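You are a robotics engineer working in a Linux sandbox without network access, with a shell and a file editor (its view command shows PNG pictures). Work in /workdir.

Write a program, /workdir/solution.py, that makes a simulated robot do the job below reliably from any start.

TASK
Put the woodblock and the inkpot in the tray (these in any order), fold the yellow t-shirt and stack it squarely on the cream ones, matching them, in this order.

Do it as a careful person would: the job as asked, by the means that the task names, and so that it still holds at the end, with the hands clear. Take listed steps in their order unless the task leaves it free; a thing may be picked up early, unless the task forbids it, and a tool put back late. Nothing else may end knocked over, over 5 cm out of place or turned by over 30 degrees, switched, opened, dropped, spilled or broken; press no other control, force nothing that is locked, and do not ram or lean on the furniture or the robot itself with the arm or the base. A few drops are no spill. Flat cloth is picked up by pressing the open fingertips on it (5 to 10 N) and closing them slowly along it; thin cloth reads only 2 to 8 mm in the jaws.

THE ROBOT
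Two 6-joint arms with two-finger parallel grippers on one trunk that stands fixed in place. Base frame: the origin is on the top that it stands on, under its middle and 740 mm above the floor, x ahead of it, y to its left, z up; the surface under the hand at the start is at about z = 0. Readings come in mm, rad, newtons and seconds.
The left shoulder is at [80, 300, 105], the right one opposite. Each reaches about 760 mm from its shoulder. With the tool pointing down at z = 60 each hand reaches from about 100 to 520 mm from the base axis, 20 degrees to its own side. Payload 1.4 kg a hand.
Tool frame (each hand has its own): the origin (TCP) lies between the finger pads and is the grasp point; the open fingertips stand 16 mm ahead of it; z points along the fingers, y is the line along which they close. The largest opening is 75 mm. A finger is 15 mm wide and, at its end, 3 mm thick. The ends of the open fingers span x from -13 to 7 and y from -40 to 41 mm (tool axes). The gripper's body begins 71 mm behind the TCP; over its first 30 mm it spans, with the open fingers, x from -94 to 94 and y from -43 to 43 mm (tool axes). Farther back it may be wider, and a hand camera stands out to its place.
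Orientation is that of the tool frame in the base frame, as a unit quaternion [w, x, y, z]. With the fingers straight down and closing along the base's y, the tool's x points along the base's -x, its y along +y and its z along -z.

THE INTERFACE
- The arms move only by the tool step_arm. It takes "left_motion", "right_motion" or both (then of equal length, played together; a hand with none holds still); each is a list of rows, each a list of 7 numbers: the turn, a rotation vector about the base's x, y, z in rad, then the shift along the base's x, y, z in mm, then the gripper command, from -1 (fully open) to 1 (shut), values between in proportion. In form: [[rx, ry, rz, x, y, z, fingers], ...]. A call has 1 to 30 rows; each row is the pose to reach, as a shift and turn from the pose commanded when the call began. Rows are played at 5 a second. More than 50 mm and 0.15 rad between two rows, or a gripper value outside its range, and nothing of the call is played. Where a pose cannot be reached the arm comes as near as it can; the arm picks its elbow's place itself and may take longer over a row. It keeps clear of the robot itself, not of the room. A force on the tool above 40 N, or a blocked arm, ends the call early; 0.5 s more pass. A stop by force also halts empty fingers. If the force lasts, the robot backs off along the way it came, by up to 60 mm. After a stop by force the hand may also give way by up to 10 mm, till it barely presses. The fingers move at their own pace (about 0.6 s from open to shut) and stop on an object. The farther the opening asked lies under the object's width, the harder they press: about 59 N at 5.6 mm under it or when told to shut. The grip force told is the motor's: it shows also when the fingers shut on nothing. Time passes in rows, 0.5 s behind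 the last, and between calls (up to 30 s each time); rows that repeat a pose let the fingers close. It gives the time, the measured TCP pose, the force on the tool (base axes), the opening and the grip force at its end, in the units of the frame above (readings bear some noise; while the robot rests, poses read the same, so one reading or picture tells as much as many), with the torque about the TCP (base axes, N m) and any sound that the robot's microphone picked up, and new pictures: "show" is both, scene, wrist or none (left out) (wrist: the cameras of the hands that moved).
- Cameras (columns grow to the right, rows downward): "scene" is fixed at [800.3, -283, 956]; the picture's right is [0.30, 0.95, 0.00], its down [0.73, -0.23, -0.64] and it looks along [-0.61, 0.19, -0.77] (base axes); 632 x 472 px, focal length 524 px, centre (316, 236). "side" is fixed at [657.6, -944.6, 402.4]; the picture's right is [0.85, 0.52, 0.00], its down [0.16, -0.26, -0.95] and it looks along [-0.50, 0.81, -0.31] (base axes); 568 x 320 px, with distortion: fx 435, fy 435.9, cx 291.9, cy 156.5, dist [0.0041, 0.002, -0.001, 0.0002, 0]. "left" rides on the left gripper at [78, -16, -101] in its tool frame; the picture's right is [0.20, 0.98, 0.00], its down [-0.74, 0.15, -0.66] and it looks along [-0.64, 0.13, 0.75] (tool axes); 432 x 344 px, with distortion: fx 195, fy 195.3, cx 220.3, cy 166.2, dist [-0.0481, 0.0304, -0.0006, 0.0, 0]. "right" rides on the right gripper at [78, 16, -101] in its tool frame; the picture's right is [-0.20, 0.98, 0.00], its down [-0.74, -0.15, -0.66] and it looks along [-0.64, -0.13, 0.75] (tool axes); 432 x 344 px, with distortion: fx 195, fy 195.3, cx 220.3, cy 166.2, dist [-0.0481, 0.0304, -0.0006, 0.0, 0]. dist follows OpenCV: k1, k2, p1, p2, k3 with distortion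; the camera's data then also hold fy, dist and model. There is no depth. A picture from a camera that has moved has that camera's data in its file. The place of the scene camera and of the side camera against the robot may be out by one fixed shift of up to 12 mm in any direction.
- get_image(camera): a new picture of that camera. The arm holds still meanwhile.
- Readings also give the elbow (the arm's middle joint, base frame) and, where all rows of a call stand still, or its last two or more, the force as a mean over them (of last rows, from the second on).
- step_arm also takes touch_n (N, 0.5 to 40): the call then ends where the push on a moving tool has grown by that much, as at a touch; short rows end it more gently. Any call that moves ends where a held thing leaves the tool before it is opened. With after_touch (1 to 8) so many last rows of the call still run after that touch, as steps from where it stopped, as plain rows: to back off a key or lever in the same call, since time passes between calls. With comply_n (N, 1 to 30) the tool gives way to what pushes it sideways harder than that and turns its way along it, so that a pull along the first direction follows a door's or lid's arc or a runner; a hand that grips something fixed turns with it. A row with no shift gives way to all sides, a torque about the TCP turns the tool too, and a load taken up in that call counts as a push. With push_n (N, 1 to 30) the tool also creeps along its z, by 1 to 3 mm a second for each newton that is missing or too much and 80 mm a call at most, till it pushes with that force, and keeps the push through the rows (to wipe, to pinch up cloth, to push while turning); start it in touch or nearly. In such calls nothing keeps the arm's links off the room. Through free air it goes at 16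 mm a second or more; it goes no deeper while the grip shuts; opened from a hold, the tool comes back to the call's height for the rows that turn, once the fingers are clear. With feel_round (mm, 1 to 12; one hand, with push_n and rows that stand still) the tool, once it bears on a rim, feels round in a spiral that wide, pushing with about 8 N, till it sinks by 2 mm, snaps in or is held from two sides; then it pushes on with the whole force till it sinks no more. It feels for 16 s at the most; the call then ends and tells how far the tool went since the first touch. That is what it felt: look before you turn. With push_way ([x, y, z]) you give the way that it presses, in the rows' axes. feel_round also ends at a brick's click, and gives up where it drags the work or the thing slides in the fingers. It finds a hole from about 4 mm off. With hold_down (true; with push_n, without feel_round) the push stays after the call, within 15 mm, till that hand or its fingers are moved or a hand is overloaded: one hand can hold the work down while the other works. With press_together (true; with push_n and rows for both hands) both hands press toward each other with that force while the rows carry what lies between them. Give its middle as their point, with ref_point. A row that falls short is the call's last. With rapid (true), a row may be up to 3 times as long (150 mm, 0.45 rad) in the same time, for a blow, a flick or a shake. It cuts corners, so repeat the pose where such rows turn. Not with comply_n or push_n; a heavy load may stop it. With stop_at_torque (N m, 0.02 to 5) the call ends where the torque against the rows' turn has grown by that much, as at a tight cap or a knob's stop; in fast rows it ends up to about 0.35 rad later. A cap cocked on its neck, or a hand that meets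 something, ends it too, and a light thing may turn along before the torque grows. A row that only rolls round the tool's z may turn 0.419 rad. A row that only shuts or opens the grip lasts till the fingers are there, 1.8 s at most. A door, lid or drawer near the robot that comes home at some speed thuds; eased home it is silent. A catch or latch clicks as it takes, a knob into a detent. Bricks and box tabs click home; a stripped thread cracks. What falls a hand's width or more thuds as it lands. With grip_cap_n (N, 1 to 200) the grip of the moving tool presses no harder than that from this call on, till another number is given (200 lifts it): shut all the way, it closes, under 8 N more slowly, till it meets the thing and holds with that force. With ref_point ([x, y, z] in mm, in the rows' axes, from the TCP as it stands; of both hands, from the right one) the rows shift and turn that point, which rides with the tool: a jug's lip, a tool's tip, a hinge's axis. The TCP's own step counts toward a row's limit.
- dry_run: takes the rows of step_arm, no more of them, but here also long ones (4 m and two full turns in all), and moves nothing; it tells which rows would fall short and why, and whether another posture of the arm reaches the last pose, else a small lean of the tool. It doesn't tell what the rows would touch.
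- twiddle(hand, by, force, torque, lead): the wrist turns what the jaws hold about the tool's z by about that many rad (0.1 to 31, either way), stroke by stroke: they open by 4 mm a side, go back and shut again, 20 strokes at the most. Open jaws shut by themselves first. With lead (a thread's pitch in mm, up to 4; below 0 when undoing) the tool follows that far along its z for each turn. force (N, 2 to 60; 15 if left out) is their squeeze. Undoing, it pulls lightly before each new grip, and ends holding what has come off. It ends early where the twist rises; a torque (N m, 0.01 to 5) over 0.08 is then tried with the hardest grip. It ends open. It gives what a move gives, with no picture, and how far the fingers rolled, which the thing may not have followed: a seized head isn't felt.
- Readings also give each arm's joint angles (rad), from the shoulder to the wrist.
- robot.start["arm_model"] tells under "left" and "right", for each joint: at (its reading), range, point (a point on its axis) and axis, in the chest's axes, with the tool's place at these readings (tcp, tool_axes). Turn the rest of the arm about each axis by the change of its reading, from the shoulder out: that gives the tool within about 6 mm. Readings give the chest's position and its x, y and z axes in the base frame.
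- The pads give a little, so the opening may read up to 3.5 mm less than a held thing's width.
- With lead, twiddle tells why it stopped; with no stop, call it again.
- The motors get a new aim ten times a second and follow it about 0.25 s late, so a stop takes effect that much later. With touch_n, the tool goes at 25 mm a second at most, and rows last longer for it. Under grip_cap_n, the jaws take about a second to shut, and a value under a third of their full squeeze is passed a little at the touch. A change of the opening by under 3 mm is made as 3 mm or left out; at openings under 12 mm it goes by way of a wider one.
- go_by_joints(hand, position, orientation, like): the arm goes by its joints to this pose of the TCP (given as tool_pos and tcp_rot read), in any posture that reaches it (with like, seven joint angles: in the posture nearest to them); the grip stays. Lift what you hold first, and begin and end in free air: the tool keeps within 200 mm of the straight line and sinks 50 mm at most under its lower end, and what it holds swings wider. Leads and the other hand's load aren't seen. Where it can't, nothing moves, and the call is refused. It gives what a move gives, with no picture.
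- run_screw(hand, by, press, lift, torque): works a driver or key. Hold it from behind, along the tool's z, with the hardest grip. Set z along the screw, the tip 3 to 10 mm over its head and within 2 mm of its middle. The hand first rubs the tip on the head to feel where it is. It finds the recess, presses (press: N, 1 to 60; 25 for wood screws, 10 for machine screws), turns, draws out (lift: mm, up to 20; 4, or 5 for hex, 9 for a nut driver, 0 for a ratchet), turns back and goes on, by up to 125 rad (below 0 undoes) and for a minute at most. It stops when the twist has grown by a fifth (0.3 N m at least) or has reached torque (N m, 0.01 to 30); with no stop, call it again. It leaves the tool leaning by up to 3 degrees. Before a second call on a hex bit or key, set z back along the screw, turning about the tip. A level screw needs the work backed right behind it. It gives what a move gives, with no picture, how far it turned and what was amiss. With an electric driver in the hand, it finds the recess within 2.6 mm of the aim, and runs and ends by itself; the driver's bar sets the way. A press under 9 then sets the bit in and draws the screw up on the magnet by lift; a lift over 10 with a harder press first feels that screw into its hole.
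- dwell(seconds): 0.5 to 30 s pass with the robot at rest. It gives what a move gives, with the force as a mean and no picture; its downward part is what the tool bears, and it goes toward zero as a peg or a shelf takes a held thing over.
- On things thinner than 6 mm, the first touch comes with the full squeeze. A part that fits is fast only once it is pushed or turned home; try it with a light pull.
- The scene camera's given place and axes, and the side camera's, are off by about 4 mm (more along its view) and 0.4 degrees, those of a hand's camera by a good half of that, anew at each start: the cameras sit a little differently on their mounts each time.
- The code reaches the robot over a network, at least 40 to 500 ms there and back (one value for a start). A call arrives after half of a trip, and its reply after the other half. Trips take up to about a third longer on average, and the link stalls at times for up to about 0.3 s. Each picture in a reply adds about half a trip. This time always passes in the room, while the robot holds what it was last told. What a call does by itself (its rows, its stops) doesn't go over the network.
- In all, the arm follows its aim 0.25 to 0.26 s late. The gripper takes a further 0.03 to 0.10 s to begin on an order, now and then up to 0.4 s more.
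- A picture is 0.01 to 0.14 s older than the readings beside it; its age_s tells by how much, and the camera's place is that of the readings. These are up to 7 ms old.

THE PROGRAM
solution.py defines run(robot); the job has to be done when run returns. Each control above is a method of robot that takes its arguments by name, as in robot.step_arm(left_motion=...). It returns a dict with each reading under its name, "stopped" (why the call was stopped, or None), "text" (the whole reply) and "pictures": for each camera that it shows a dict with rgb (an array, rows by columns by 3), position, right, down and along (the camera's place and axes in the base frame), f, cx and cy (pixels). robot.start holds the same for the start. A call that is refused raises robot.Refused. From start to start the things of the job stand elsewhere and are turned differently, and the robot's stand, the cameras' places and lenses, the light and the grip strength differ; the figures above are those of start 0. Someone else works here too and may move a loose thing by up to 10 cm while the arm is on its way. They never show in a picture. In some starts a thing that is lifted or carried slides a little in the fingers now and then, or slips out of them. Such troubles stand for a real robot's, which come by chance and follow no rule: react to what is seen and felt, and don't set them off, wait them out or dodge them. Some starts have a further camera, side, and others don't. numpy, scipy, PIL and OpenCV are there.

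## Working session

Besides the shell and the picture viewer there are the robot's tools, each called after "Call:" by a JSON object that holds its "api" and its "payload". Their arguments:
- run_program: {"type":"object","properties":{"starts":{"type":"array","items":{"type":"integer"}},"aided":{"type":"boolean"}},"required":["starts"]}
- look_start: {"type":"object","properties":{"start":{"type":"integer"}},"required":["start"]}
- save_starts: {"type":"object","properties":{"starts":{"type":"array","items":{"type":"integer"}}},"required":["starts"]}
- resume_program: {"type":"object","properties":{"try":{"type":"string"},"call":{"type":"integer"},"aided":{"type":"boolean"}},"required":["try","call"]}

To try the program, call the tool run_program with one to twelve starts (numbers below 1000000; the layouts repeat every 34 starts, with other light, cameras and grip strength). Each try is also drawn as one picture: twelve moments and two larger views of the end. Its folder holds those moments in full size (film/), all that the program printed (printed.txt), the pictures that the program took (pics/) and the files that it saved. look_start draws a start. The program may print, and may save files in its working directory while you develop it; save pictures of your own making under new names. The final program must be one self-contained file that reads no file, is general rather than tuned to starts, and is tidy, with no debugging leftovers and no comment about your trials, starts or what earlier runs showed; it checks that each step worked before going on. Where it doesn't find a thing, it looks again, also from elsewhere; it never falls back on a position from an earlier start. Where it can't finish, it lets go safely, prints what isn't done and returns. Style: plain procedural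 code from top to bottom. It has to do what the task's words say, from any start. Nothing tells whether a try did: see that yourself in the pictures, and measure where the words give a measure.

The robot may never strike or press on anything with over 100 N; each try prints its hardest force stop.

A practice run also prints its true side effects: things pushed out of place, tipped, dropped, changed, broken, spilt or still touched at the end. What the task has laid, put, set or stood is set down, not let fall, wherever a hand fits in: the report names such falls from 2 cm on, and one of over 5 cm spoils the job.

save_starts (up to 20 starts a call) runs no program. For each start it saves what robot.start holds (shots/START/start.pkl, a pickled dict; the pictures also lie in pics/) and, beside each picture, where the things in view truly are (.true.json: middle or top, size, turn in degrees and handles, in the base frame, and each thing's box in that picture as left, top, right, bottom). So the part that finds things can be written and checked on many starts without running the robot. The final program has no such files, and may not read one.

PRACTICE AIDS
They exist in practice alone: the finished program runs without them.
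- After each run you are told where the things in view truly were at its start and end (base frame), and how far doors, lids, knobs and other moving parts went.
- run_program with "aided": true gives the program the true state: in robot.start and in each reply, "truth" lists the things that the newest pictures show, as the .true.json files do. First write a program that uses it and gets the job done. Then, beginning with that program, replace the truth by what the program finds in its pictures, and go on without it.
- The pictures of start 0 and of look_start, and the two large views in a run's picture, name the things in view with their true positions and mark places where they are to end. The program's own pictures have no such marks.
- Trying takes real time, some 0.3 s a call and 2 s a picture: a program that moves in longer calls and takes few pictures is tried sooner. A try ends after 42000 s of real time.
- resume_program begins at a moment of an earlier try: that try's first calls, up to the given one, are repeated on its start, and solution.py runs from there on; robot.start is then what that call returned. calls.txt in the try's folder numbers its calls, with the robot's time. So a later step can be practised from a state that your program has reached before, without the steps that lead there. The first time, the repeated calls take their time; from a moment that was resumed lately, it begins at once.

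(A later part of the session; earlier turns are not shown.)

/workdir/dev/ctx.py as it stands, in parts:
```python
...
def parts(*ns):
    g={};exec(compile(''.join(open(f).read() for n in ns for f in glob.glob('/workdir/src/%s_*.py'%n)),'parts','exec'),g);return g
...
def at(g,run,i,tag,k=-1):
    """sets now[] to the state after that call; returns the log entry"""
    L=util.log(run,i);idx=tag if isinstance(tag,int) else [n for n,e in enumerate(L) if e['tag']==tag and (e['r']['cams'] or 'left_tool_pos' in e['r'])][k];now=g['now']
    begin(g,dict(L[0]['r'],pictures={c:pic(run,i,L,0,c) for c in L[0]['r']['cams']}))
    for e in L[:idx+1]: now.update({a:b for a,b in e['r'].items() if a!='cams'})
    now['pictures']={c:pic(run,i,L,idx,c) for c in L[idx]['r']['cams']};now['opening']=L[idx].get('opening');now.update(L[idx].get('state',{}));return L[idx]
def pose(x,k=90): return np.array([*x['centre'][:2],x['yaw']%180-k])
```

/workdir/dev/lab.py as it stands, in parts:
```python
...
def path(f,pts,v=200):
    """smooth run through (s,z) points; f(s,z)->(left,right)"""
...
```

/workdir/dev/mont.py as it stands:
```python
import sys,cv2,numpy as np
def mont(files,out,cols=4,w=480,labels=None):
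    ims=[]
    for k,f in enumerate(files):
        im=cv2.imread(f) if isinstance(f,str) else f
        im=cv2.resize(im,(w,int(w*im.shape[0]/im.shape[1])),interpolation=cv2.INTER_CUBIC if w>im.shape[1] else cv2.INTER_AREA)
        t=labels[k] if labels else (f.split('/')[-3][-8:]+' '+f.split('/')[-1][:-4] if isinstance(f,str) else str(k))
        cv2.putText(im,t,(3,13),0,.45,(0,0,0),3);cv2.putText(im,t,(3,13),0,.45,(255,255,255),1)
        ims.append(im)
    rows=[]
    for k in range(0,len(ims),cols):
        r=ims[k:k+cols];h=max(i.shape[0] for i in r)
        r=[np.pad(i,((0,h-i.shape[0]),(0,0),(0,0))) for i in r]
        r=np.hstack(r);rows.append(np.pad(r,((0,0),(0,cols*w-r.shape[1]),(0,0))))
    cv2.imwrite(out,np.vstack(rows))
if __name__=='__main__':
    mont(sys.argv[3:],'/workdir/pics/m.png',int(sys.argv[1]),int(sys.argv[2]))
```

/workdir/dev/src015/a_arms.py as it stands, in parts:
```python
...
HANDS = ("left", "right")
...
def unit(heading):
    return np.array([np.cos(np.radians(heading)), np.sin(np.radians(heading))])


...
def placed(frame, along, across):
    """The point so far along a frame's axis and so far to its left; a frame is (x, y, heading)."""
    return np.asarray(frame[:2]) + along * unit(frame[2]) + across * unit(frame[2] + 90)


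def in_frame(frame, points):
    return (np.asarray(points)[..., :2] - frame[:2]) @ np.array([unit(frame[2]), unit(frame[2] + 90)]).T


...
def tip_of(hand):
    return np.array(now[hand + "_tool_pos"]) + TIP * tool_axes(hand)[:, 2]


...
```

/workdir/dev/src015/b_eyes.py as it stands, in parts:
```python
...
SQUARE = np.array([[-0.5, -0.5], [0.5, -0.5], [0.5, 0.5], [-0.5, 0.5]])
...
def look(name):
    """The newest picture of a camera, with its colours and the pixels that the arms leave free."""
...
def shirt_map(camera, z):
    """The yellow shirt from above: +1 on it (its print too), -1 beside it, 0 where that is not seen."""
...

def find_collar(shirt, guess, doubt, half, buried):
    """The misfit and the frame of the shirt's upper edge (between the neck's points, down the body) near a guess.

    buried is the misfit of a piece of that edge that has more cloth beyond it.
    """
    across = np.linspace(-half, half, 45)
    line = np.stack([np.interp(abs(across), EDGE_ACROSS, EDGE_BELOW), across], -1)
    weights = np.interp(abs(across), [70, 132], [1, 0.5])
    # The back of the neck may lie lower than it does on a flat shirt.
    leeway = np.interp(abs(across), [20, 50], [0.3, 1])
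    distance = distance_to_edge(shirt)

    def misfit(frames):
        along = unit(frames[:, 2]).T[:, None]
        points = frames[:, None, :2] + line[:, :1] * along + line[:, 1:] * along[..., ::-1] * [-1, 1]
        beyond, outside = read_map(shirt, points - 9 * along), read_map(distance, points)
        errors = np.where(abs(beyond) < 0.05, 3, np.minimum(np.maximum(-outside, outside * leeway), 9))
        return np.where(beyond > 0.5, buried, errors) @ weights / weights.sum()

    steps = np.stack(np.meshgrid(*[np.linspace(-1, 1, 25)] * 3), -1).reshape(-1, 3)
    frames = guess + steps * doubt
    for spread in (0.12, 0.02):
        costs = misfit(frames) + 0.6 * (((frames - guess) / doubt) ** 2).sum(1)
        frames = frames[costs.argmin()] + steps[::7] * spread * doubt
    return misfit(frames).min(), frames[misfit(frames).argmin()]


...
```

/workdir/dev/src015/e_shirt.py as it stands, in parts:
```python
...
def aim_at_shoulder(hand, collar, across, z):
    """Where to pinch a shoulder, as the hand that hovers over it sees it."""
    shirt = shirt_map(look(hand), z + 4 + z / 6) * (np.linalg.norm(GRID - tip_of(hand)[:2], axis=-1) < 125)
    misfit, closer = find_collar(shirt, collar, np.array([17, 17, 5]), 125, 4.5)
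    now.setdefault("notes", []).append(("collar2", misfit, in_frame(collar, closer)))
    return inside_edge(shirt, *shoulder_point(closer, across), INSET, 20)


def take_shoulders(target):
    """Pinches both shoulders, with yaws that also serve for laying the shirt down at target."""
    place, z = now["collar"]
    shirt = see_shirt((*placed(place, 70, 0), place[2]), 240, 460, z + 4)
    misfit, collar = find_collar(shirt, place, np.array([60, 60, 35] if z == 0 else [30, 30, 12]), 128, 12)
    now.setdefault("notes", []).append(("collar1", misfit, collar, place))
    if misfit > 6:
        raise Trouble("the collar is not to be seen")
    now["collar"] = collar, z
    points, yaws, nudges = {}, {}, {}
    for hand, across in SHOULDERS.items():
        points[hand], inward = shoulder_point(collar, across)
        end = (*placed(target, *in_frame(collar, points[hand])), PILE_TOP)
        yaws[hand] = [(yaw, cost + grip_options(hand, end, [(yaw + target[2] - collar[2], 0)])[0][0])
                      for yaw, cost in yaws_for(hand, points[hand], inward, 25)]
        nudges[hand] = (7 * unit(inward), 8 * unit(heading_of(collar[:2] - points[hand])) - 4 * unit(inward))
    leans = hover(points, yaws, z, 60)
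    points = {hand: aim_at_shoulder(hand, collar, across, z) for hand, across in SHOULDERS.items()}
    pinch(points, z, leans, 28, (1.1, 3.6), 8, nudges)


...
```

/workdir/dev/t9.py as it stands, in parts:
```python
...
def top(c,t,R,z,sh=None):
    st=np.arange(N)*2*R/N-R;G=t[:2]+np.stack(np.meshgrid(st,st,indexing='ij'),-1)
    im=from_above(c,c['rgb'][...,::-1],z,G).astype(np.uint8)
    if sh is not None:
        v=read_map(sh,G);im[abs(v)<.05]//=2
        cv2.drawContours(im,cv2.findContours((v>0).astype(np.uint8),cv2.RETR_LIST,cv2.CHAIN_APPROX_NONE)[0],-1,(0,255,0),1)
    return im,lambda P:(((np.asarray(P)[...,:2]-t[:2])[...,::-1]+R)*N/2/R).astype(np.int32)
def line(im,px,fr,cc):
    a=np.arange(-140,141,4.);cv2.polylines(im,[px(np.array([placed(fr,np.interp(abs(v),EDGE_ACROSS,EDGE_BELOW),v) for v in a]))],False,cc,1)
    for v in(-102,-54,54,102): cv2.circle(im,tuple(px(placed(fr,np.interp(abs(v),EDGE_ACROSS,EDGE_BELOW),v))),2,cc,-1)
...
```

View /workdir/pics/m.png

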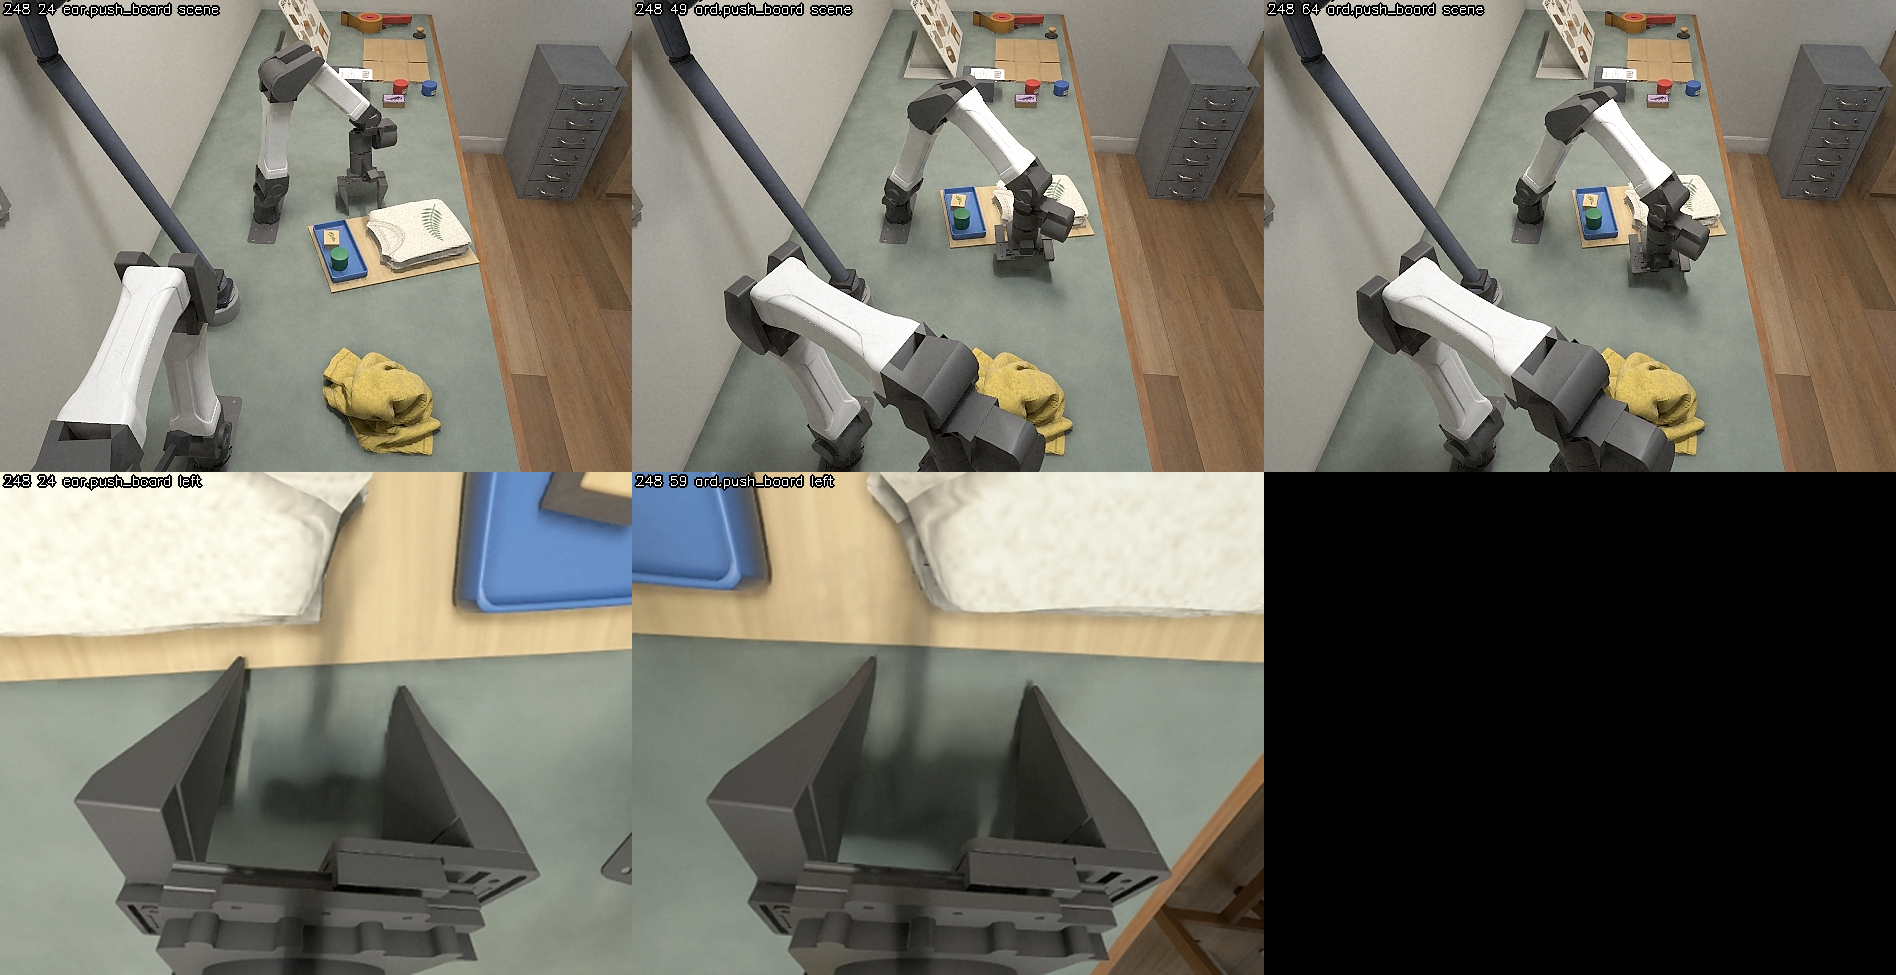

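```bash
cd /workdir
cat dev/t9.py dev/t20.py; cat > dev/t28.py <<'E'
"""collar frame in the halved state: by the hands, by the scene camera, true; and the neck at the end"""
import sys;sys.path.insert(0,'/workdir/dev')
from ctx import *
np.set_printoptions(precision=0,suppress=True,linewidth=200,legacy='1.25')
g=parts(*'abcdef');globals().update({k:v for k,v in g.items() if k not in("run","at","pose")})
for spec in sys.argv[1:]:
  run,ids=spec.split(':');run=int(run)
  for i in map(int,ids.split(',')):
    L=util.log(run,i);n=[n for n,e in enumerate(L) if any(x[0]=='lengths' for x in e.get('notes',[]))]
    if not n: continue
    n=n[0];col=[x for x in L[n]['notes'] if x[0]=='lengths'][0][2];at(g,run,i,n);y=util.yel(L[n])
    sh=shirt_map(look('scene'),58);mis,c=find_collar(sh,col+[*(10*unit(col[2])),0],np.array([30,45,10]),110,4.5)
    f=[m for m in range(n,len(L)) if L[m]['tag']=='fold_sides.carry'];s=''
    if f:
        at(g,run,i,f[0]-1);s='tips %s %s'%tuple(in_frame([*y['neck'][:2],col[2]],tip_of(h)) for h in HANDS)
    e=[x for q in L for x in q.get('notes',[]) if x[0]=='end']
    print(i,'neck',in_frame(col,y['neck']),'fit %.1f'%mis,in_frame(col,c),'%.0f'%(c[2]-col[2]),'neck-fit',in_frame(c,y['neck']),s,'end neck',e[0][3] if e else '',e[0][1] if e else '',e[0][2] if e else '')
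E
python3 dev/t28.py 15:238,239,242,245,246,250,251,261,267,269 12:204,207,210,215,217,221,226,205,212,214,223,233
```

```text
"""shoulders: scene from above with its collar fit (red), wrist views with local fits (blue), aims (magenta). specs id:k"""
import sys;sys.path.insert(0,'/workdir/dev')
from ctx import *
g=parts('a','b','c','e');globals().update({k:v for k,v in g.items() if k[0]!='_'});run=int(sys.argv[1]);ims=[];labs=[]
np.set_printoptions(precision=0,suppress=True,linewidth=200,legacy='1.25')
N=400
def top(c,t,R,z,sh=None):
    st=np.arange(N)*2*R/N-R;G=t[:2]+np.stack(np.meshgrid(st,st,indexing='ij'),-1)
    im=from_above(c,c['rgb'][...,::-1],z,G).astype(np.uint8)
    if sh is not None:
        v=read_map(sh,G);im[abs(v)<.05]//=2
        cv2.drawContours(im,cv2.findContours((v>0).astype(np.uint8),cv2.RETR_LIST,cv2.CHAIN_APPROX_NONE)[0],-1,(0,255,0),1)
    return im,lambda P:(((np.asarray(P)[...,:2]-t[:2])[...,::-1]+R)*N/2/R).astype(np.int32)
def line(im,px,fr,cc):
    a=np.arange(-140,141,4.);cv2.polylines(im,[px(np.array([placed(fr,np.interp(abs(v),EDGE_ACROSS,EDGE_BELOW),v) for v in a]))],False,cc,1)
    for v in(-102,-54,54,102): cv2.circle(im,tuple(px(placed(fr,np.interp(abs(v),EDGE_ACROSS,EDGE_BELOW),v))),2,cc,-1)
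if __name__=='__main__':
  for spec in sys.argv[2:]:
    i,k=map(int,(spec+':0').split(':')[:2]);L=util.log(run,i)
    idx=[n for n,e in enumerate(L) if e['tag']=='take_shoulders.hover'][k]
    c1=[n for e in L[:idx] for n in e.get('notes',[]) if n[0]=='collar1'][-1];col=c1[2];c2=[n for n in L[idx]['notes'] if n[0]=='collar2']
    at(g,run,i,idx+1);aims={h:tip_of(h) for h in HANDS}
    at(g,run,i,max(n for n in range(idx) if 'scene' in L[n]['r']['cams']));c=look('scene');z=4 if aims['left'][2]<40 else 60
    im,px=top(c,placed(col,90,0),220,z);line(im,px,col,(0,0,255))
    for h in HANDS: cv2.circle(im,tuple(px(aims[h])),3,(255,0,255),-1)
    ims.append(im);labs.append('%d scene %.1f %s'%(i,c1[1],now['scene shift'][:2]))
    at(g,run,i,idx)
    for h,n2 in zip(HANDS,c2):
        c=look(h);t=tip_of(h);sh=shirt_map(c,z)*(np.linalg.norm(GRID-t[:2],axis=-1)<125)
        im,px=top(c,t,130,z,sh);line(im,px,col,(0,0,255));line(im,px,(*placed(col,*n2[2]),col[2]),(255,0,0));cv2.circle(im,tuple(px(aims[h])),3,(255,0,255),-1)
        ims.append(im);labs.append('%d %s %s %.1f'%(i,h[0],n2[2].round(),n2[1]))
  mont(ims,'/workdir/pics/m.png',int(__import__('os').environ.get('C',3)),N,labs)
"""side folds by numbers: t20.py run ids"""
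import sys;sys.path.insert(0,'/workdir/dev')
from ctx import *
g=prog();globals().update({k:v for k,v in g.items() if k not in('run',)})
np.set_printoptions(precision=0,suppress=True,linewidth=220)
run=int(sys.argv[1])
for i in map(int,sys.argv[2:]):
    L=util.log(run,i);N={x[0]:x for e in L for x in e.get('notes',[])};side=N['target'][3];col=N['lengths'][2]
    n=[n for n,e in enumerate(L) if any(x[0]=='lengths' for x in e.get('notes',[]))][0]
    T=pose([x for e in L[:n+1] for x in e['r'].get('truth') or [] if x['name'].startswith('folded') and x['centre'][2]>30][-1])
    y=util.yel(L[n]);print(i,'side',side,'pile',T,'shift',L[n]['state']['scene shift'][:2],'collar est',in_frame(T,col),'%.0f'%(col[2]-T[2]),'neck',in_frame(T,y['neck']),'hem',in_frame(T,y['own_corners'][:2]).ravel(),'sh',in_frame(T,y['own_corners'][2:]).ravel(),'corners',in_frame(T,y['corners']).ravel())
    f=[m for m in range(n,len(L)) if L[m]['tag']=='fold_sides.carry' and 'left_tool_pos' in L[m]['r']];f=[f[0]-1]+f
    for m in f:
        at(g,run,i,m);y=util.yel(L[m])
        s='   '.join('%s %s z%.0f %s w%.1f'%(h[0],in_frame(T,tip_of(h)),tip_of(h)[2]-48,np.array(attitude_of(h))-[T[2],0,0],now[h+'_grip_width']) for h in HANDS)
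        if y: s+='  neck %s %.0f  own %s'%(in_frame(T,y['neck']),y['neck'][2]-48,np.c_[in_frame(T,y['own_corners']),np.array(y['own_corners'])[:,2]-48].ravel())
        print('    ',s)
238 neck [27.  6.] fit 1.8 [16. 18.] -2 neck-fit [ 12. -12.] tips [195.  82.] [58. 98.] end neck [-104.  -25.] [-124.  -92.] [155.  88.]
239 neck [15.  2.] fit 3.1 [5. 5.] 6 neck-fit [ 9. -5.] tips [190.  89.] [73. 94.] end neck [-102.    4.] [-98. -91.] [107.  91.]
242 neck [23.  4.] fit 2.0 [10. 18.] 3 neck-fit [ 12. -15.] tips [193.  91.] [89. 82.] end neck [-103.   -3.] [-110. -105.] [127.  90.]
245 neck [109. -70.] fit 3.4 [25. 20.] -5 neck-fit [ 91. -81.] tips [ 86. 151.] [-28. 178.] end neck [-17. -31.] [-70. -92.] [124.  97.]
246 neck [15. -4.] fit 3.1 [8. 9.] 4 neck-fit [  6. -13.] tips [193.  95.] [ 58. 104.] end neck [-103.   -8.] [-100. -109.] [110.  76.]
250 neck [14.  3.] fit 3.4 [11. 30.] -3 neck-fit [  4. -27.] tips [197.  88.] [60. 98.] end neck [-106.  -11.] [-112. -101.] [112.  88.]
251 neck [ 16. -25.] fit 2.0 [ -4. -34.] 7 neck-fit [21.  7.] tips [192. 116.] [ 71. 132.] end neck [-99. -41.] [-103.  -89.] [109.  82.]
261 neck [11. -5.] fit 2.7 [-7. -4.] 2 neck-fit [18. -1.] tips [191.  95.] [63. 99.] end neck [-97.  -5.] [-96. -97.] [121.  79.]
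267 neck [ 10. -16.] fit 2.8 [25. 13.] 8 neck-fit [-19. -27.] tips [193. 105.] [ 72. 113.] end neck [-106.  -13.] [-113.  -83.] [119.  95.]
269 neck [ 19. -18.] fit 2.6 [-2. 11.] 4 neck-fit [ 19. -30.] tips [182.  99.] [ 64. 132.] end neck [-90. -31.] [-100.  -91.] [112.  83.]
204 neck [118. -25.] fit 3.8 [42.  9.] -1 neck-fit [ 77. -33.] tips [ 88. 107.] [-33. 119.] end neck [ 30. -96.] [-40. -97.] [136.  78.]
207 neck [13.  0.] fit 3.1 [-12.   8.] 3 neck-fit [25. -9.] tips [164.  93.] [45. 96.] end neck [-76.  -3.] [-104.  -92.] [117.  82.]
210 neck [ 16. -10.] fit 3.0 [-14.   9.] 1 neck-fit [ 29. -19.] tips [178.  92.] [ 46. 104.] end neck [-91. -20.] [-109.  -95.] [104.  98.]
215 neck [ 31. -16.] fit 2.5 [-6.  7.] -7 neck-fit [ 39. -19.] tips [158. -93.] [ 33. -55.] end neck [-73.   5.] [-103.  -69.] [108.  78.]
217 neck [ 23. -29.] fit 3.5 [ 9. 15.] 0 neck-fit [ 13. -44.] tips [172. -75.] [ 57. -56.] end neck [-84. -14.] [-100.  -79.] [128.  64.]
221 neck [16.  5.] fit 2.8 [-1. -0.] 4 neck-fit [17.  4.] tips [172.  88.] [56. 80.] end neck [-95.  -8.] [-111.  -92.] [111.  87.]
226 neck [15.  2.] fit 3.1 [ 3. 31.] 1 neck-fit [ 11. -28.] tips [170.  92.] [63. 82.] end neck [-94. -11.] [ -95. -100.] [115.  78.]
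205 neck [19. -2.] fit 2.7 [-2. -2.] -10 neck-fit [20.  4.] tips [170. -96.] [ 79. -88.] end neck [-80. -10.] [-101.  -96.] [105.  81.]
212 neck [16.  0.] fit 2.4 [-10.   0.] 5 neck-fit [25. -2.] tips [ 134. -101.] [ 62. -88.] end neck [-86. -19.] [-115.  -80.] [100.  88.]
214 neck [25. -6.] fit 2.0 [-6. -5.] -0 neck-fit [31. -1.] tips [147. -99.] [ 54. -78.] end neck [-69.  -0.] [-118.  -63.] [102.  98.]
223 neck [ 21. -19.] fit 3.0 [5. 1.] -4 neck-fit [ 18. -19.] tips [172. -97.] [ 54. -50.] end neck [-66.  -1.] [-89. -81.] [139.  67.]
233 neck [10. -9.] fit 2.0 [ 11. -21.] 0 neck-fit [-2. 13.] tips [207. -88.] [104. -74.] end neck [-23. -13.] [-80. -91.] [189.  90.]
```

```bash
cd /workdir; cat > dev/t29.py <<'E'
"""shoulder pinch from above; halved from above with the collar estimate and the true neck; the end"""
import sys;sys.path.insert(0,'/workdir/dev')
from t9 import *
ims=[];labs=[]
for i in map(int,sys.argv[2:]):
    L=util.log(run,i);n=[n for n,e in enumerate(L) if any(x[0]=='lengths' for x in e.get('notes',[]))][0];col=[x for x in L[n]['notes'] if x[0]=='lengths'][0][2]
    hov=max(m for m in range(n) if L[m]['tag']=='take_shoulders.hover');c1=[x for e in L[:hov] for x in e.get('notes',[]) if x[0]=='collar1'][-1][2]
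    lift=min(m for m in range(hov,n) if L[m]['tag'] in('lay_down.carry','halve.carry'));at(g,run,i,lift-1);tips=[tip_of(h) for h in HANDS]
    m=max(m for m in range(hov) if 'scene' in L[m]['r']['cams']);at(g,run,i,m);im,px=top(look('scene'),placed(c1,50,0),180,4);line(im,px,c1,(0,0,255));y=util.yel(L[m])
    for t in tips: cv2.circle(im,tuple(px(t)),3,(255,0,255),-1)
    cv2.circle(im,tuple(px(y['neck'])),3,(255,0,0),-1)
    for q in y['own_corners']: cv2.circle(im,tuple(px(q)),3,(255,160,0),-1)
    ims.append(im);labs.append('%d tips %s'%(i,np.array([in_frame([*y['neck'][:2],c1[2]],t) for t in tips]).ravel()))
    at(g,run,i,n);im,px=top(look('scene'),placed(col,110,0),180,60);line(im,px,col,(0,0,255));y=util.yel(L[n]);cv2.circle(im,tuple(px(y['neck'])),3,(255,0,0),-1)
    for q in y['own_corners']: cv2.circle(im,tuple(px(q)),3,(255,160,0),-1)
    ims.append(im);labs.append('')
    m=[m for m in range(n,len(L)) if L[m]['tag']=='take_side.hover' and 'right' in L[m]['r']['cams']][-1];at(g,run,i,m)
    im,px=top(look('right'),placed(col,60,40),130,60);line(im,px,col,(0,0,255));cv2.circle(im,tuple(px(y['neck'])),3,(255,0,0),-1);ims.append(im);labs.append('')
    m=[m for m in range(n,len(L)) if 'scene' in L[m]['r']['cams'] and L[m]['tag'].startswith(('flaws','straighten'))]
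    if m:
        T0=pose([x for e in L[:m[0]+1] for x in e['r'].get('truth') or [] if x['name'].startswith('folded') and x['centre'][2]>30][-1]);at(g,run,i,m[0]);im,px=top(look('scene'),T0,160,66);cv2.polylines(im,[px(np.array([placed(T0,*q) for q in SQUARE*[229,189]]))],True,(0,0,255),1)
        cv2.circle(im,tuple(px(util.yel(L[m[0]])['neck'])),3,(255,0,0),-1)
    ims.append(im);labs.append('')
mont(ims,'/workdir/pics/m.png',4,400,labs)
E
python3 dev/t29.py 15 251 269 267 250 239
```

```text
(no output)
```

View /workdir/pics/m.png

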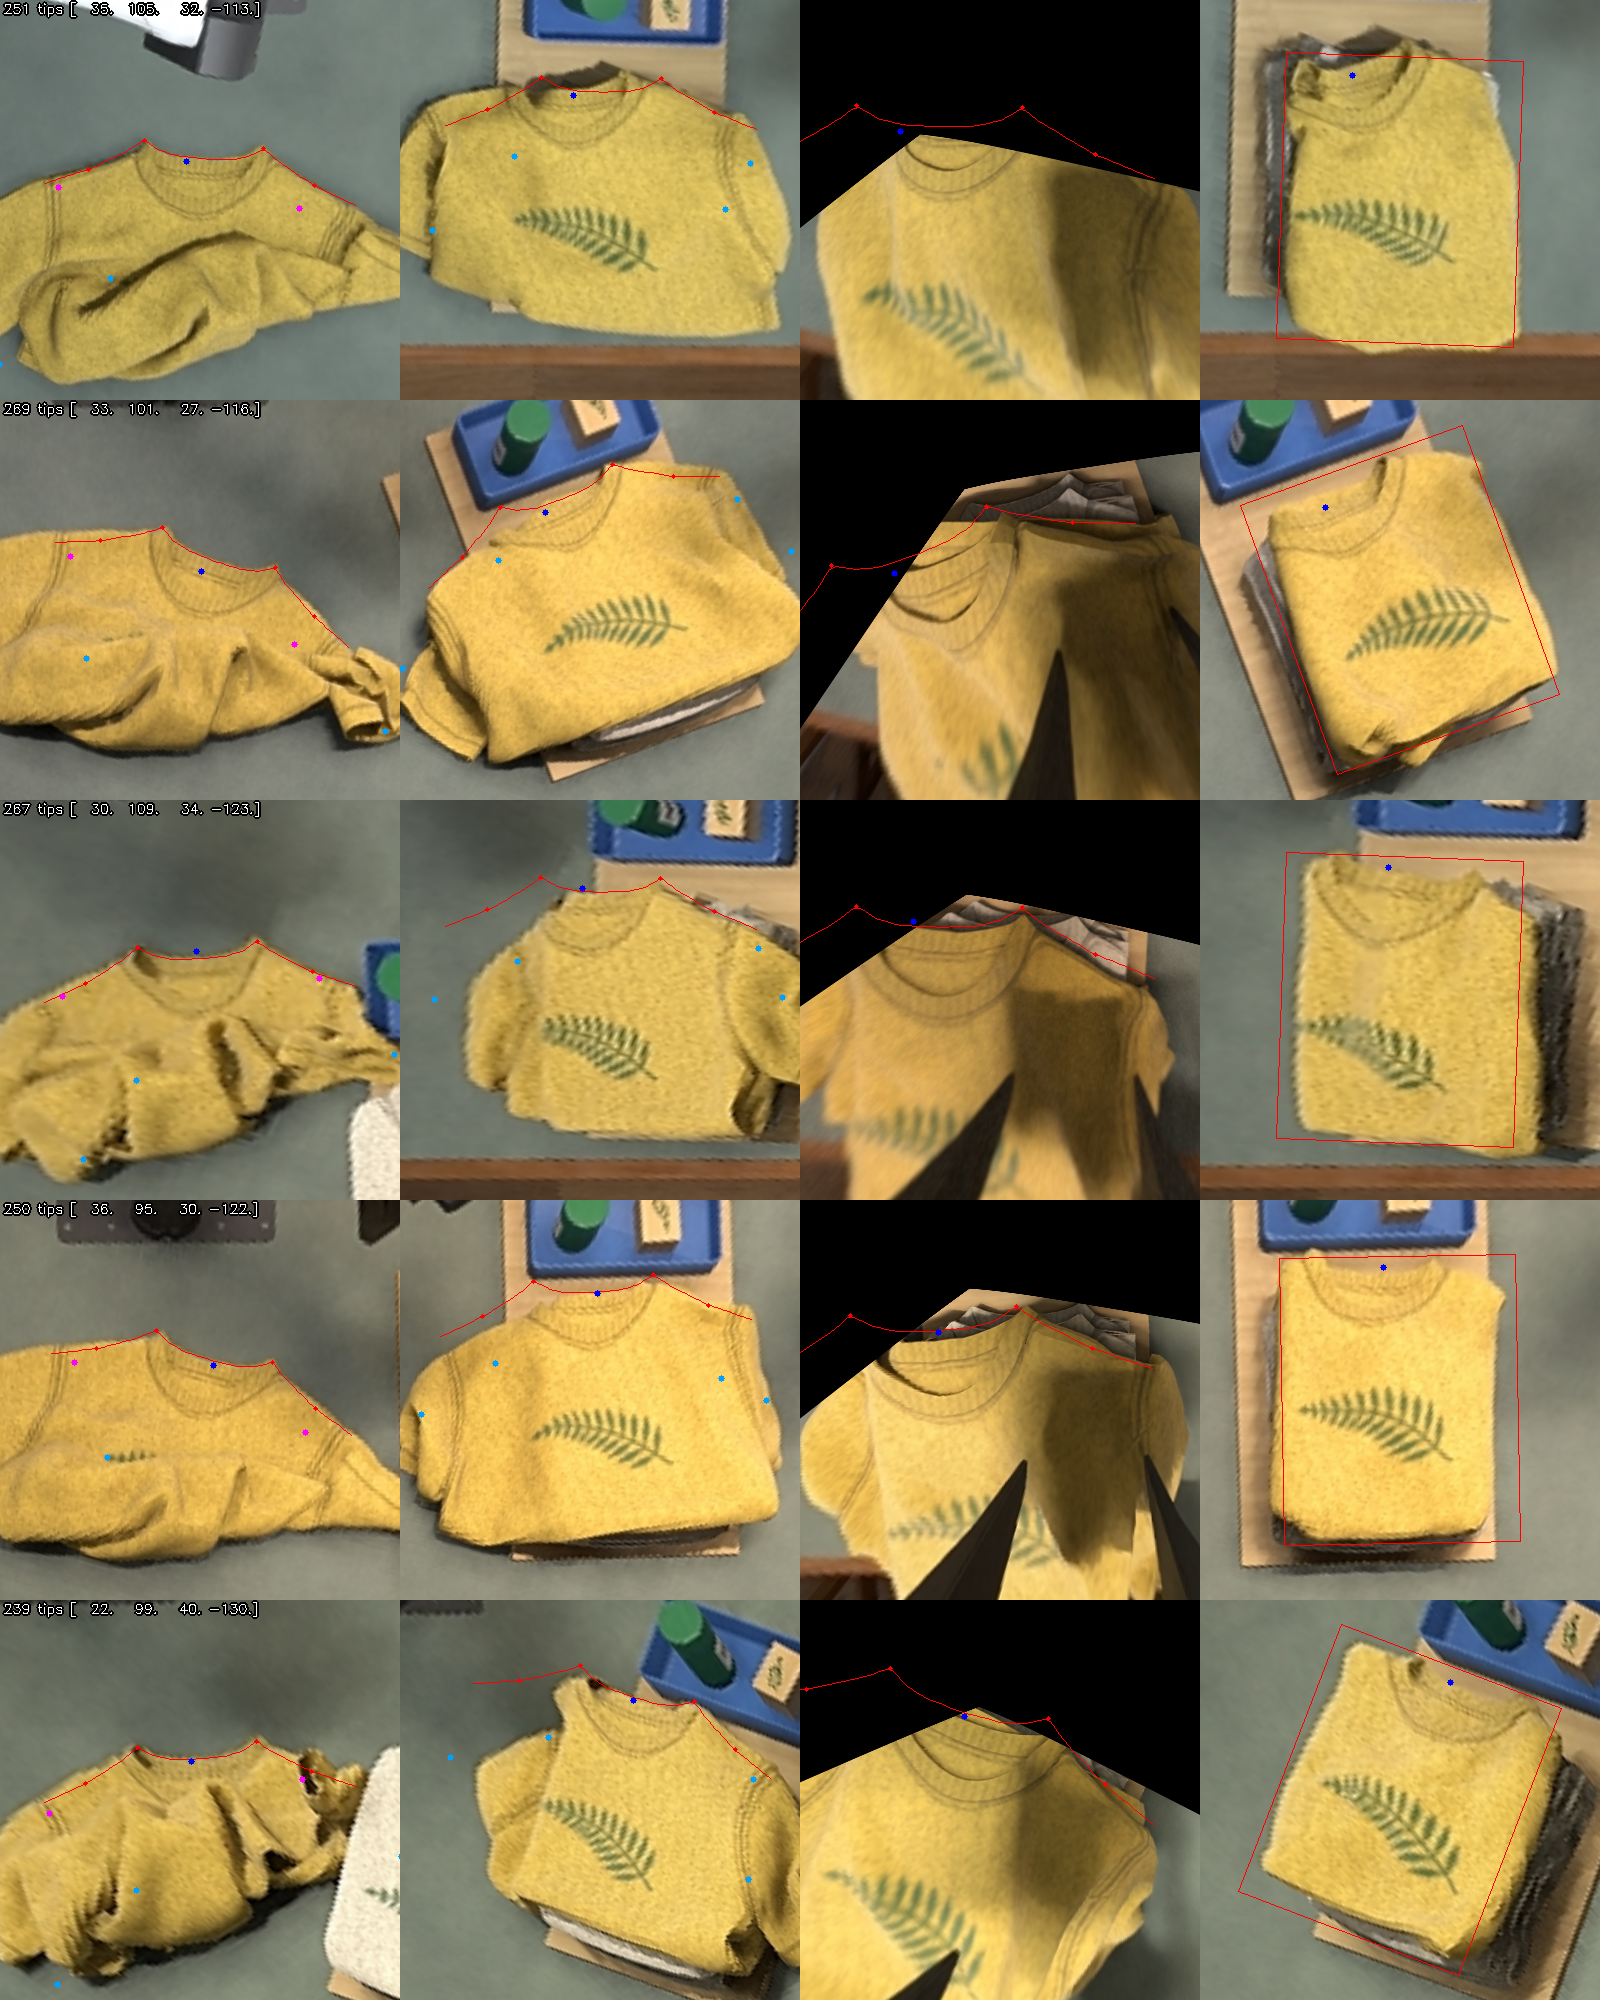

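```bash
cd /workdir; python3 - <<'E'
import re
s=open('src/b_eyes.py').read()
s=s.replace('''def find_collar(shirt, guess, doubt, half, buried):''','''def find_collar(shirt, guess, doubt, span, buried):''')
s=s.replace('''    buried is the misfit of a piece of that edge that has more cloth beyond it.''','''    span is the stretch of that edge to look at; buried is the misfit of a piece that has more cloth beyond it.''')
s=s.replace("np.linspace(-half, half, 45)","np.linspace(*span, 45)")
open('src/b_eyes.py','w').write(s)
s=open('src/e_shirt.py').read()
s=s.replace("np.array([17, 17, 5]), 125, 4.5)","np.array([17, 17, 5]), (-125, 125), 4.5)").replace("[30, 30, 12]), 128, 12)","[30, 30, 12]), (-128, 128), 12)")
open('src/e_shirt.py','w').write(s)
E
cat > dev/t30.py <<'E'
"""collar in the halved state by the right wrist and by the scene camera"""
import sys;sys.path.insert(0,'/workdir/dev')
sys.argv.insert(1,'0')
from t9 import *
ims=[];labs=[];E=[]
for spec in sys.argv[2:]:
  run,ids=spec.split(':');run=int(run)
  for i in map(int,ids.split(',')):
    L=util.log(run,i);n=[n for n,e in enumerate(L) if any(x[0]=='lengths' for x in e.get('notes',[]))]
    if not n: continue
    n=n[0];col=[x for x in L[n]['notes'] if x[0]=='lengths'][0][2];at(g,run,i,n);y=util.yel(L[n])
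    mis0,c0=find_collar(shirt_map(look('scene'),58),col+[*(5*unit(col[2])),0],np.array([25,35,6]),(-30,115),4.5)
    m=[m for m in range(n,len(L)) if L[m]['tag']=='take_side.hover' and 'right' in L[m]['r']['cams']];m=m[1] if len(m)>1 and np.linalg.norm(L[m[0]]['r']['right_tool_pos'][:2]-col[:2])>170 else m[0];at(g,run,i,m)
    c=look('right');sh=shirt_map(c,58)
    mis,c1=find_collar(sh,col+[*(5*unit(col[2])),0],np.array([25,35,6]),(0,115),4.5)
    im,px=top(c,placed(col,50,50),110,58,sh);line(im,px,col,(0,0,255));line(im,px,c1,(255,0,0));cv2.circle(im,tuple(px(y['neck'])),3,(255,0,0),-1);ims.append(im);labs.append('%d %.1f'%(i,mis))
    nk=in_frame(col,y['neck']);p=lambda c:in_frame(col,placed(c,0,54))-[0,54]
    print(i,'neck',nk,'scene %.1f'%mis0,p(c0),'wrist %.1f'%mis,p(c1));E.append([nk[1],p(c0)[1],p(c1)[1]])
E=np.array(E);D=E[:,:1]-E*[0,1,1];print(D.mean(0),D.std(0))
mont(ims,'/workdir/pics/m.png',6,300,labs)
E
python3 dev/t30.py 15:238,239,242,246,250,261,267,269 12:207,210,221,226 8:68,77,90,94,85,81,74
```

```text
238 neck [27.  6.] scene 1.9 [18. 18.] wrist 2.5 [25. 24.]
239 neck [15.  2.] scene 1.4 [-1.  8.] wrist 2.7 [ 0. -6.]
242 neck [23.  4.] scene 2.1 [ 7. -3.] wrist 1.0 [19. -5.]
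246 neck [15. -4.] scene 1.5 [-4.  3.] wrist 2.0 [-8. -1.]
250 neck [14.  3.] scene 1.5 [-2.  3.] wrist 0.6 [1. 5.]
261 neck [11. -5.] scene 1.5 [-10.  -5.] wrist 1.4 [ 1. 13.]
267 neck [ 10. -16.] scene 0.7 [ 2. -7.] wrist 0.6 [ 5. -1.]
269 neck [ 19. -18.] scene 1.4 [-6.  8.] wrist 2.6 [7. 8.]
207 neck [13.  0.] scene 1.8 [-15.  12.] wrist 2.7 [-18.  -4.]
210 neck [ 16. -10.] scene 2.2 [-12.  -5.] wrist 1.9 [-14.   4.]
221 neck [16.  5.] scene 1.7 [-3. -0.] wrist 2.3 [-12.  12.]
226 neck [15.  2.] scene 2.0 [-5. 23.] wrist 2.4 [-4.  4.]Traceback (most recent call last):
  File "/workdir/dev/t30.py", line 11, in <module>
    n=n[0];col=[x for x in L[n]['notes'] if x[0]=='lengths'][0][2];at(g,run,i,n);y=util.yel(L[n])
               ~~~~~~~~~~~~~~~~~~~~~~~~~~~~~~~~~~~~~~~~~~~~~~~~^^^
IndexError: tuple index out of range
```

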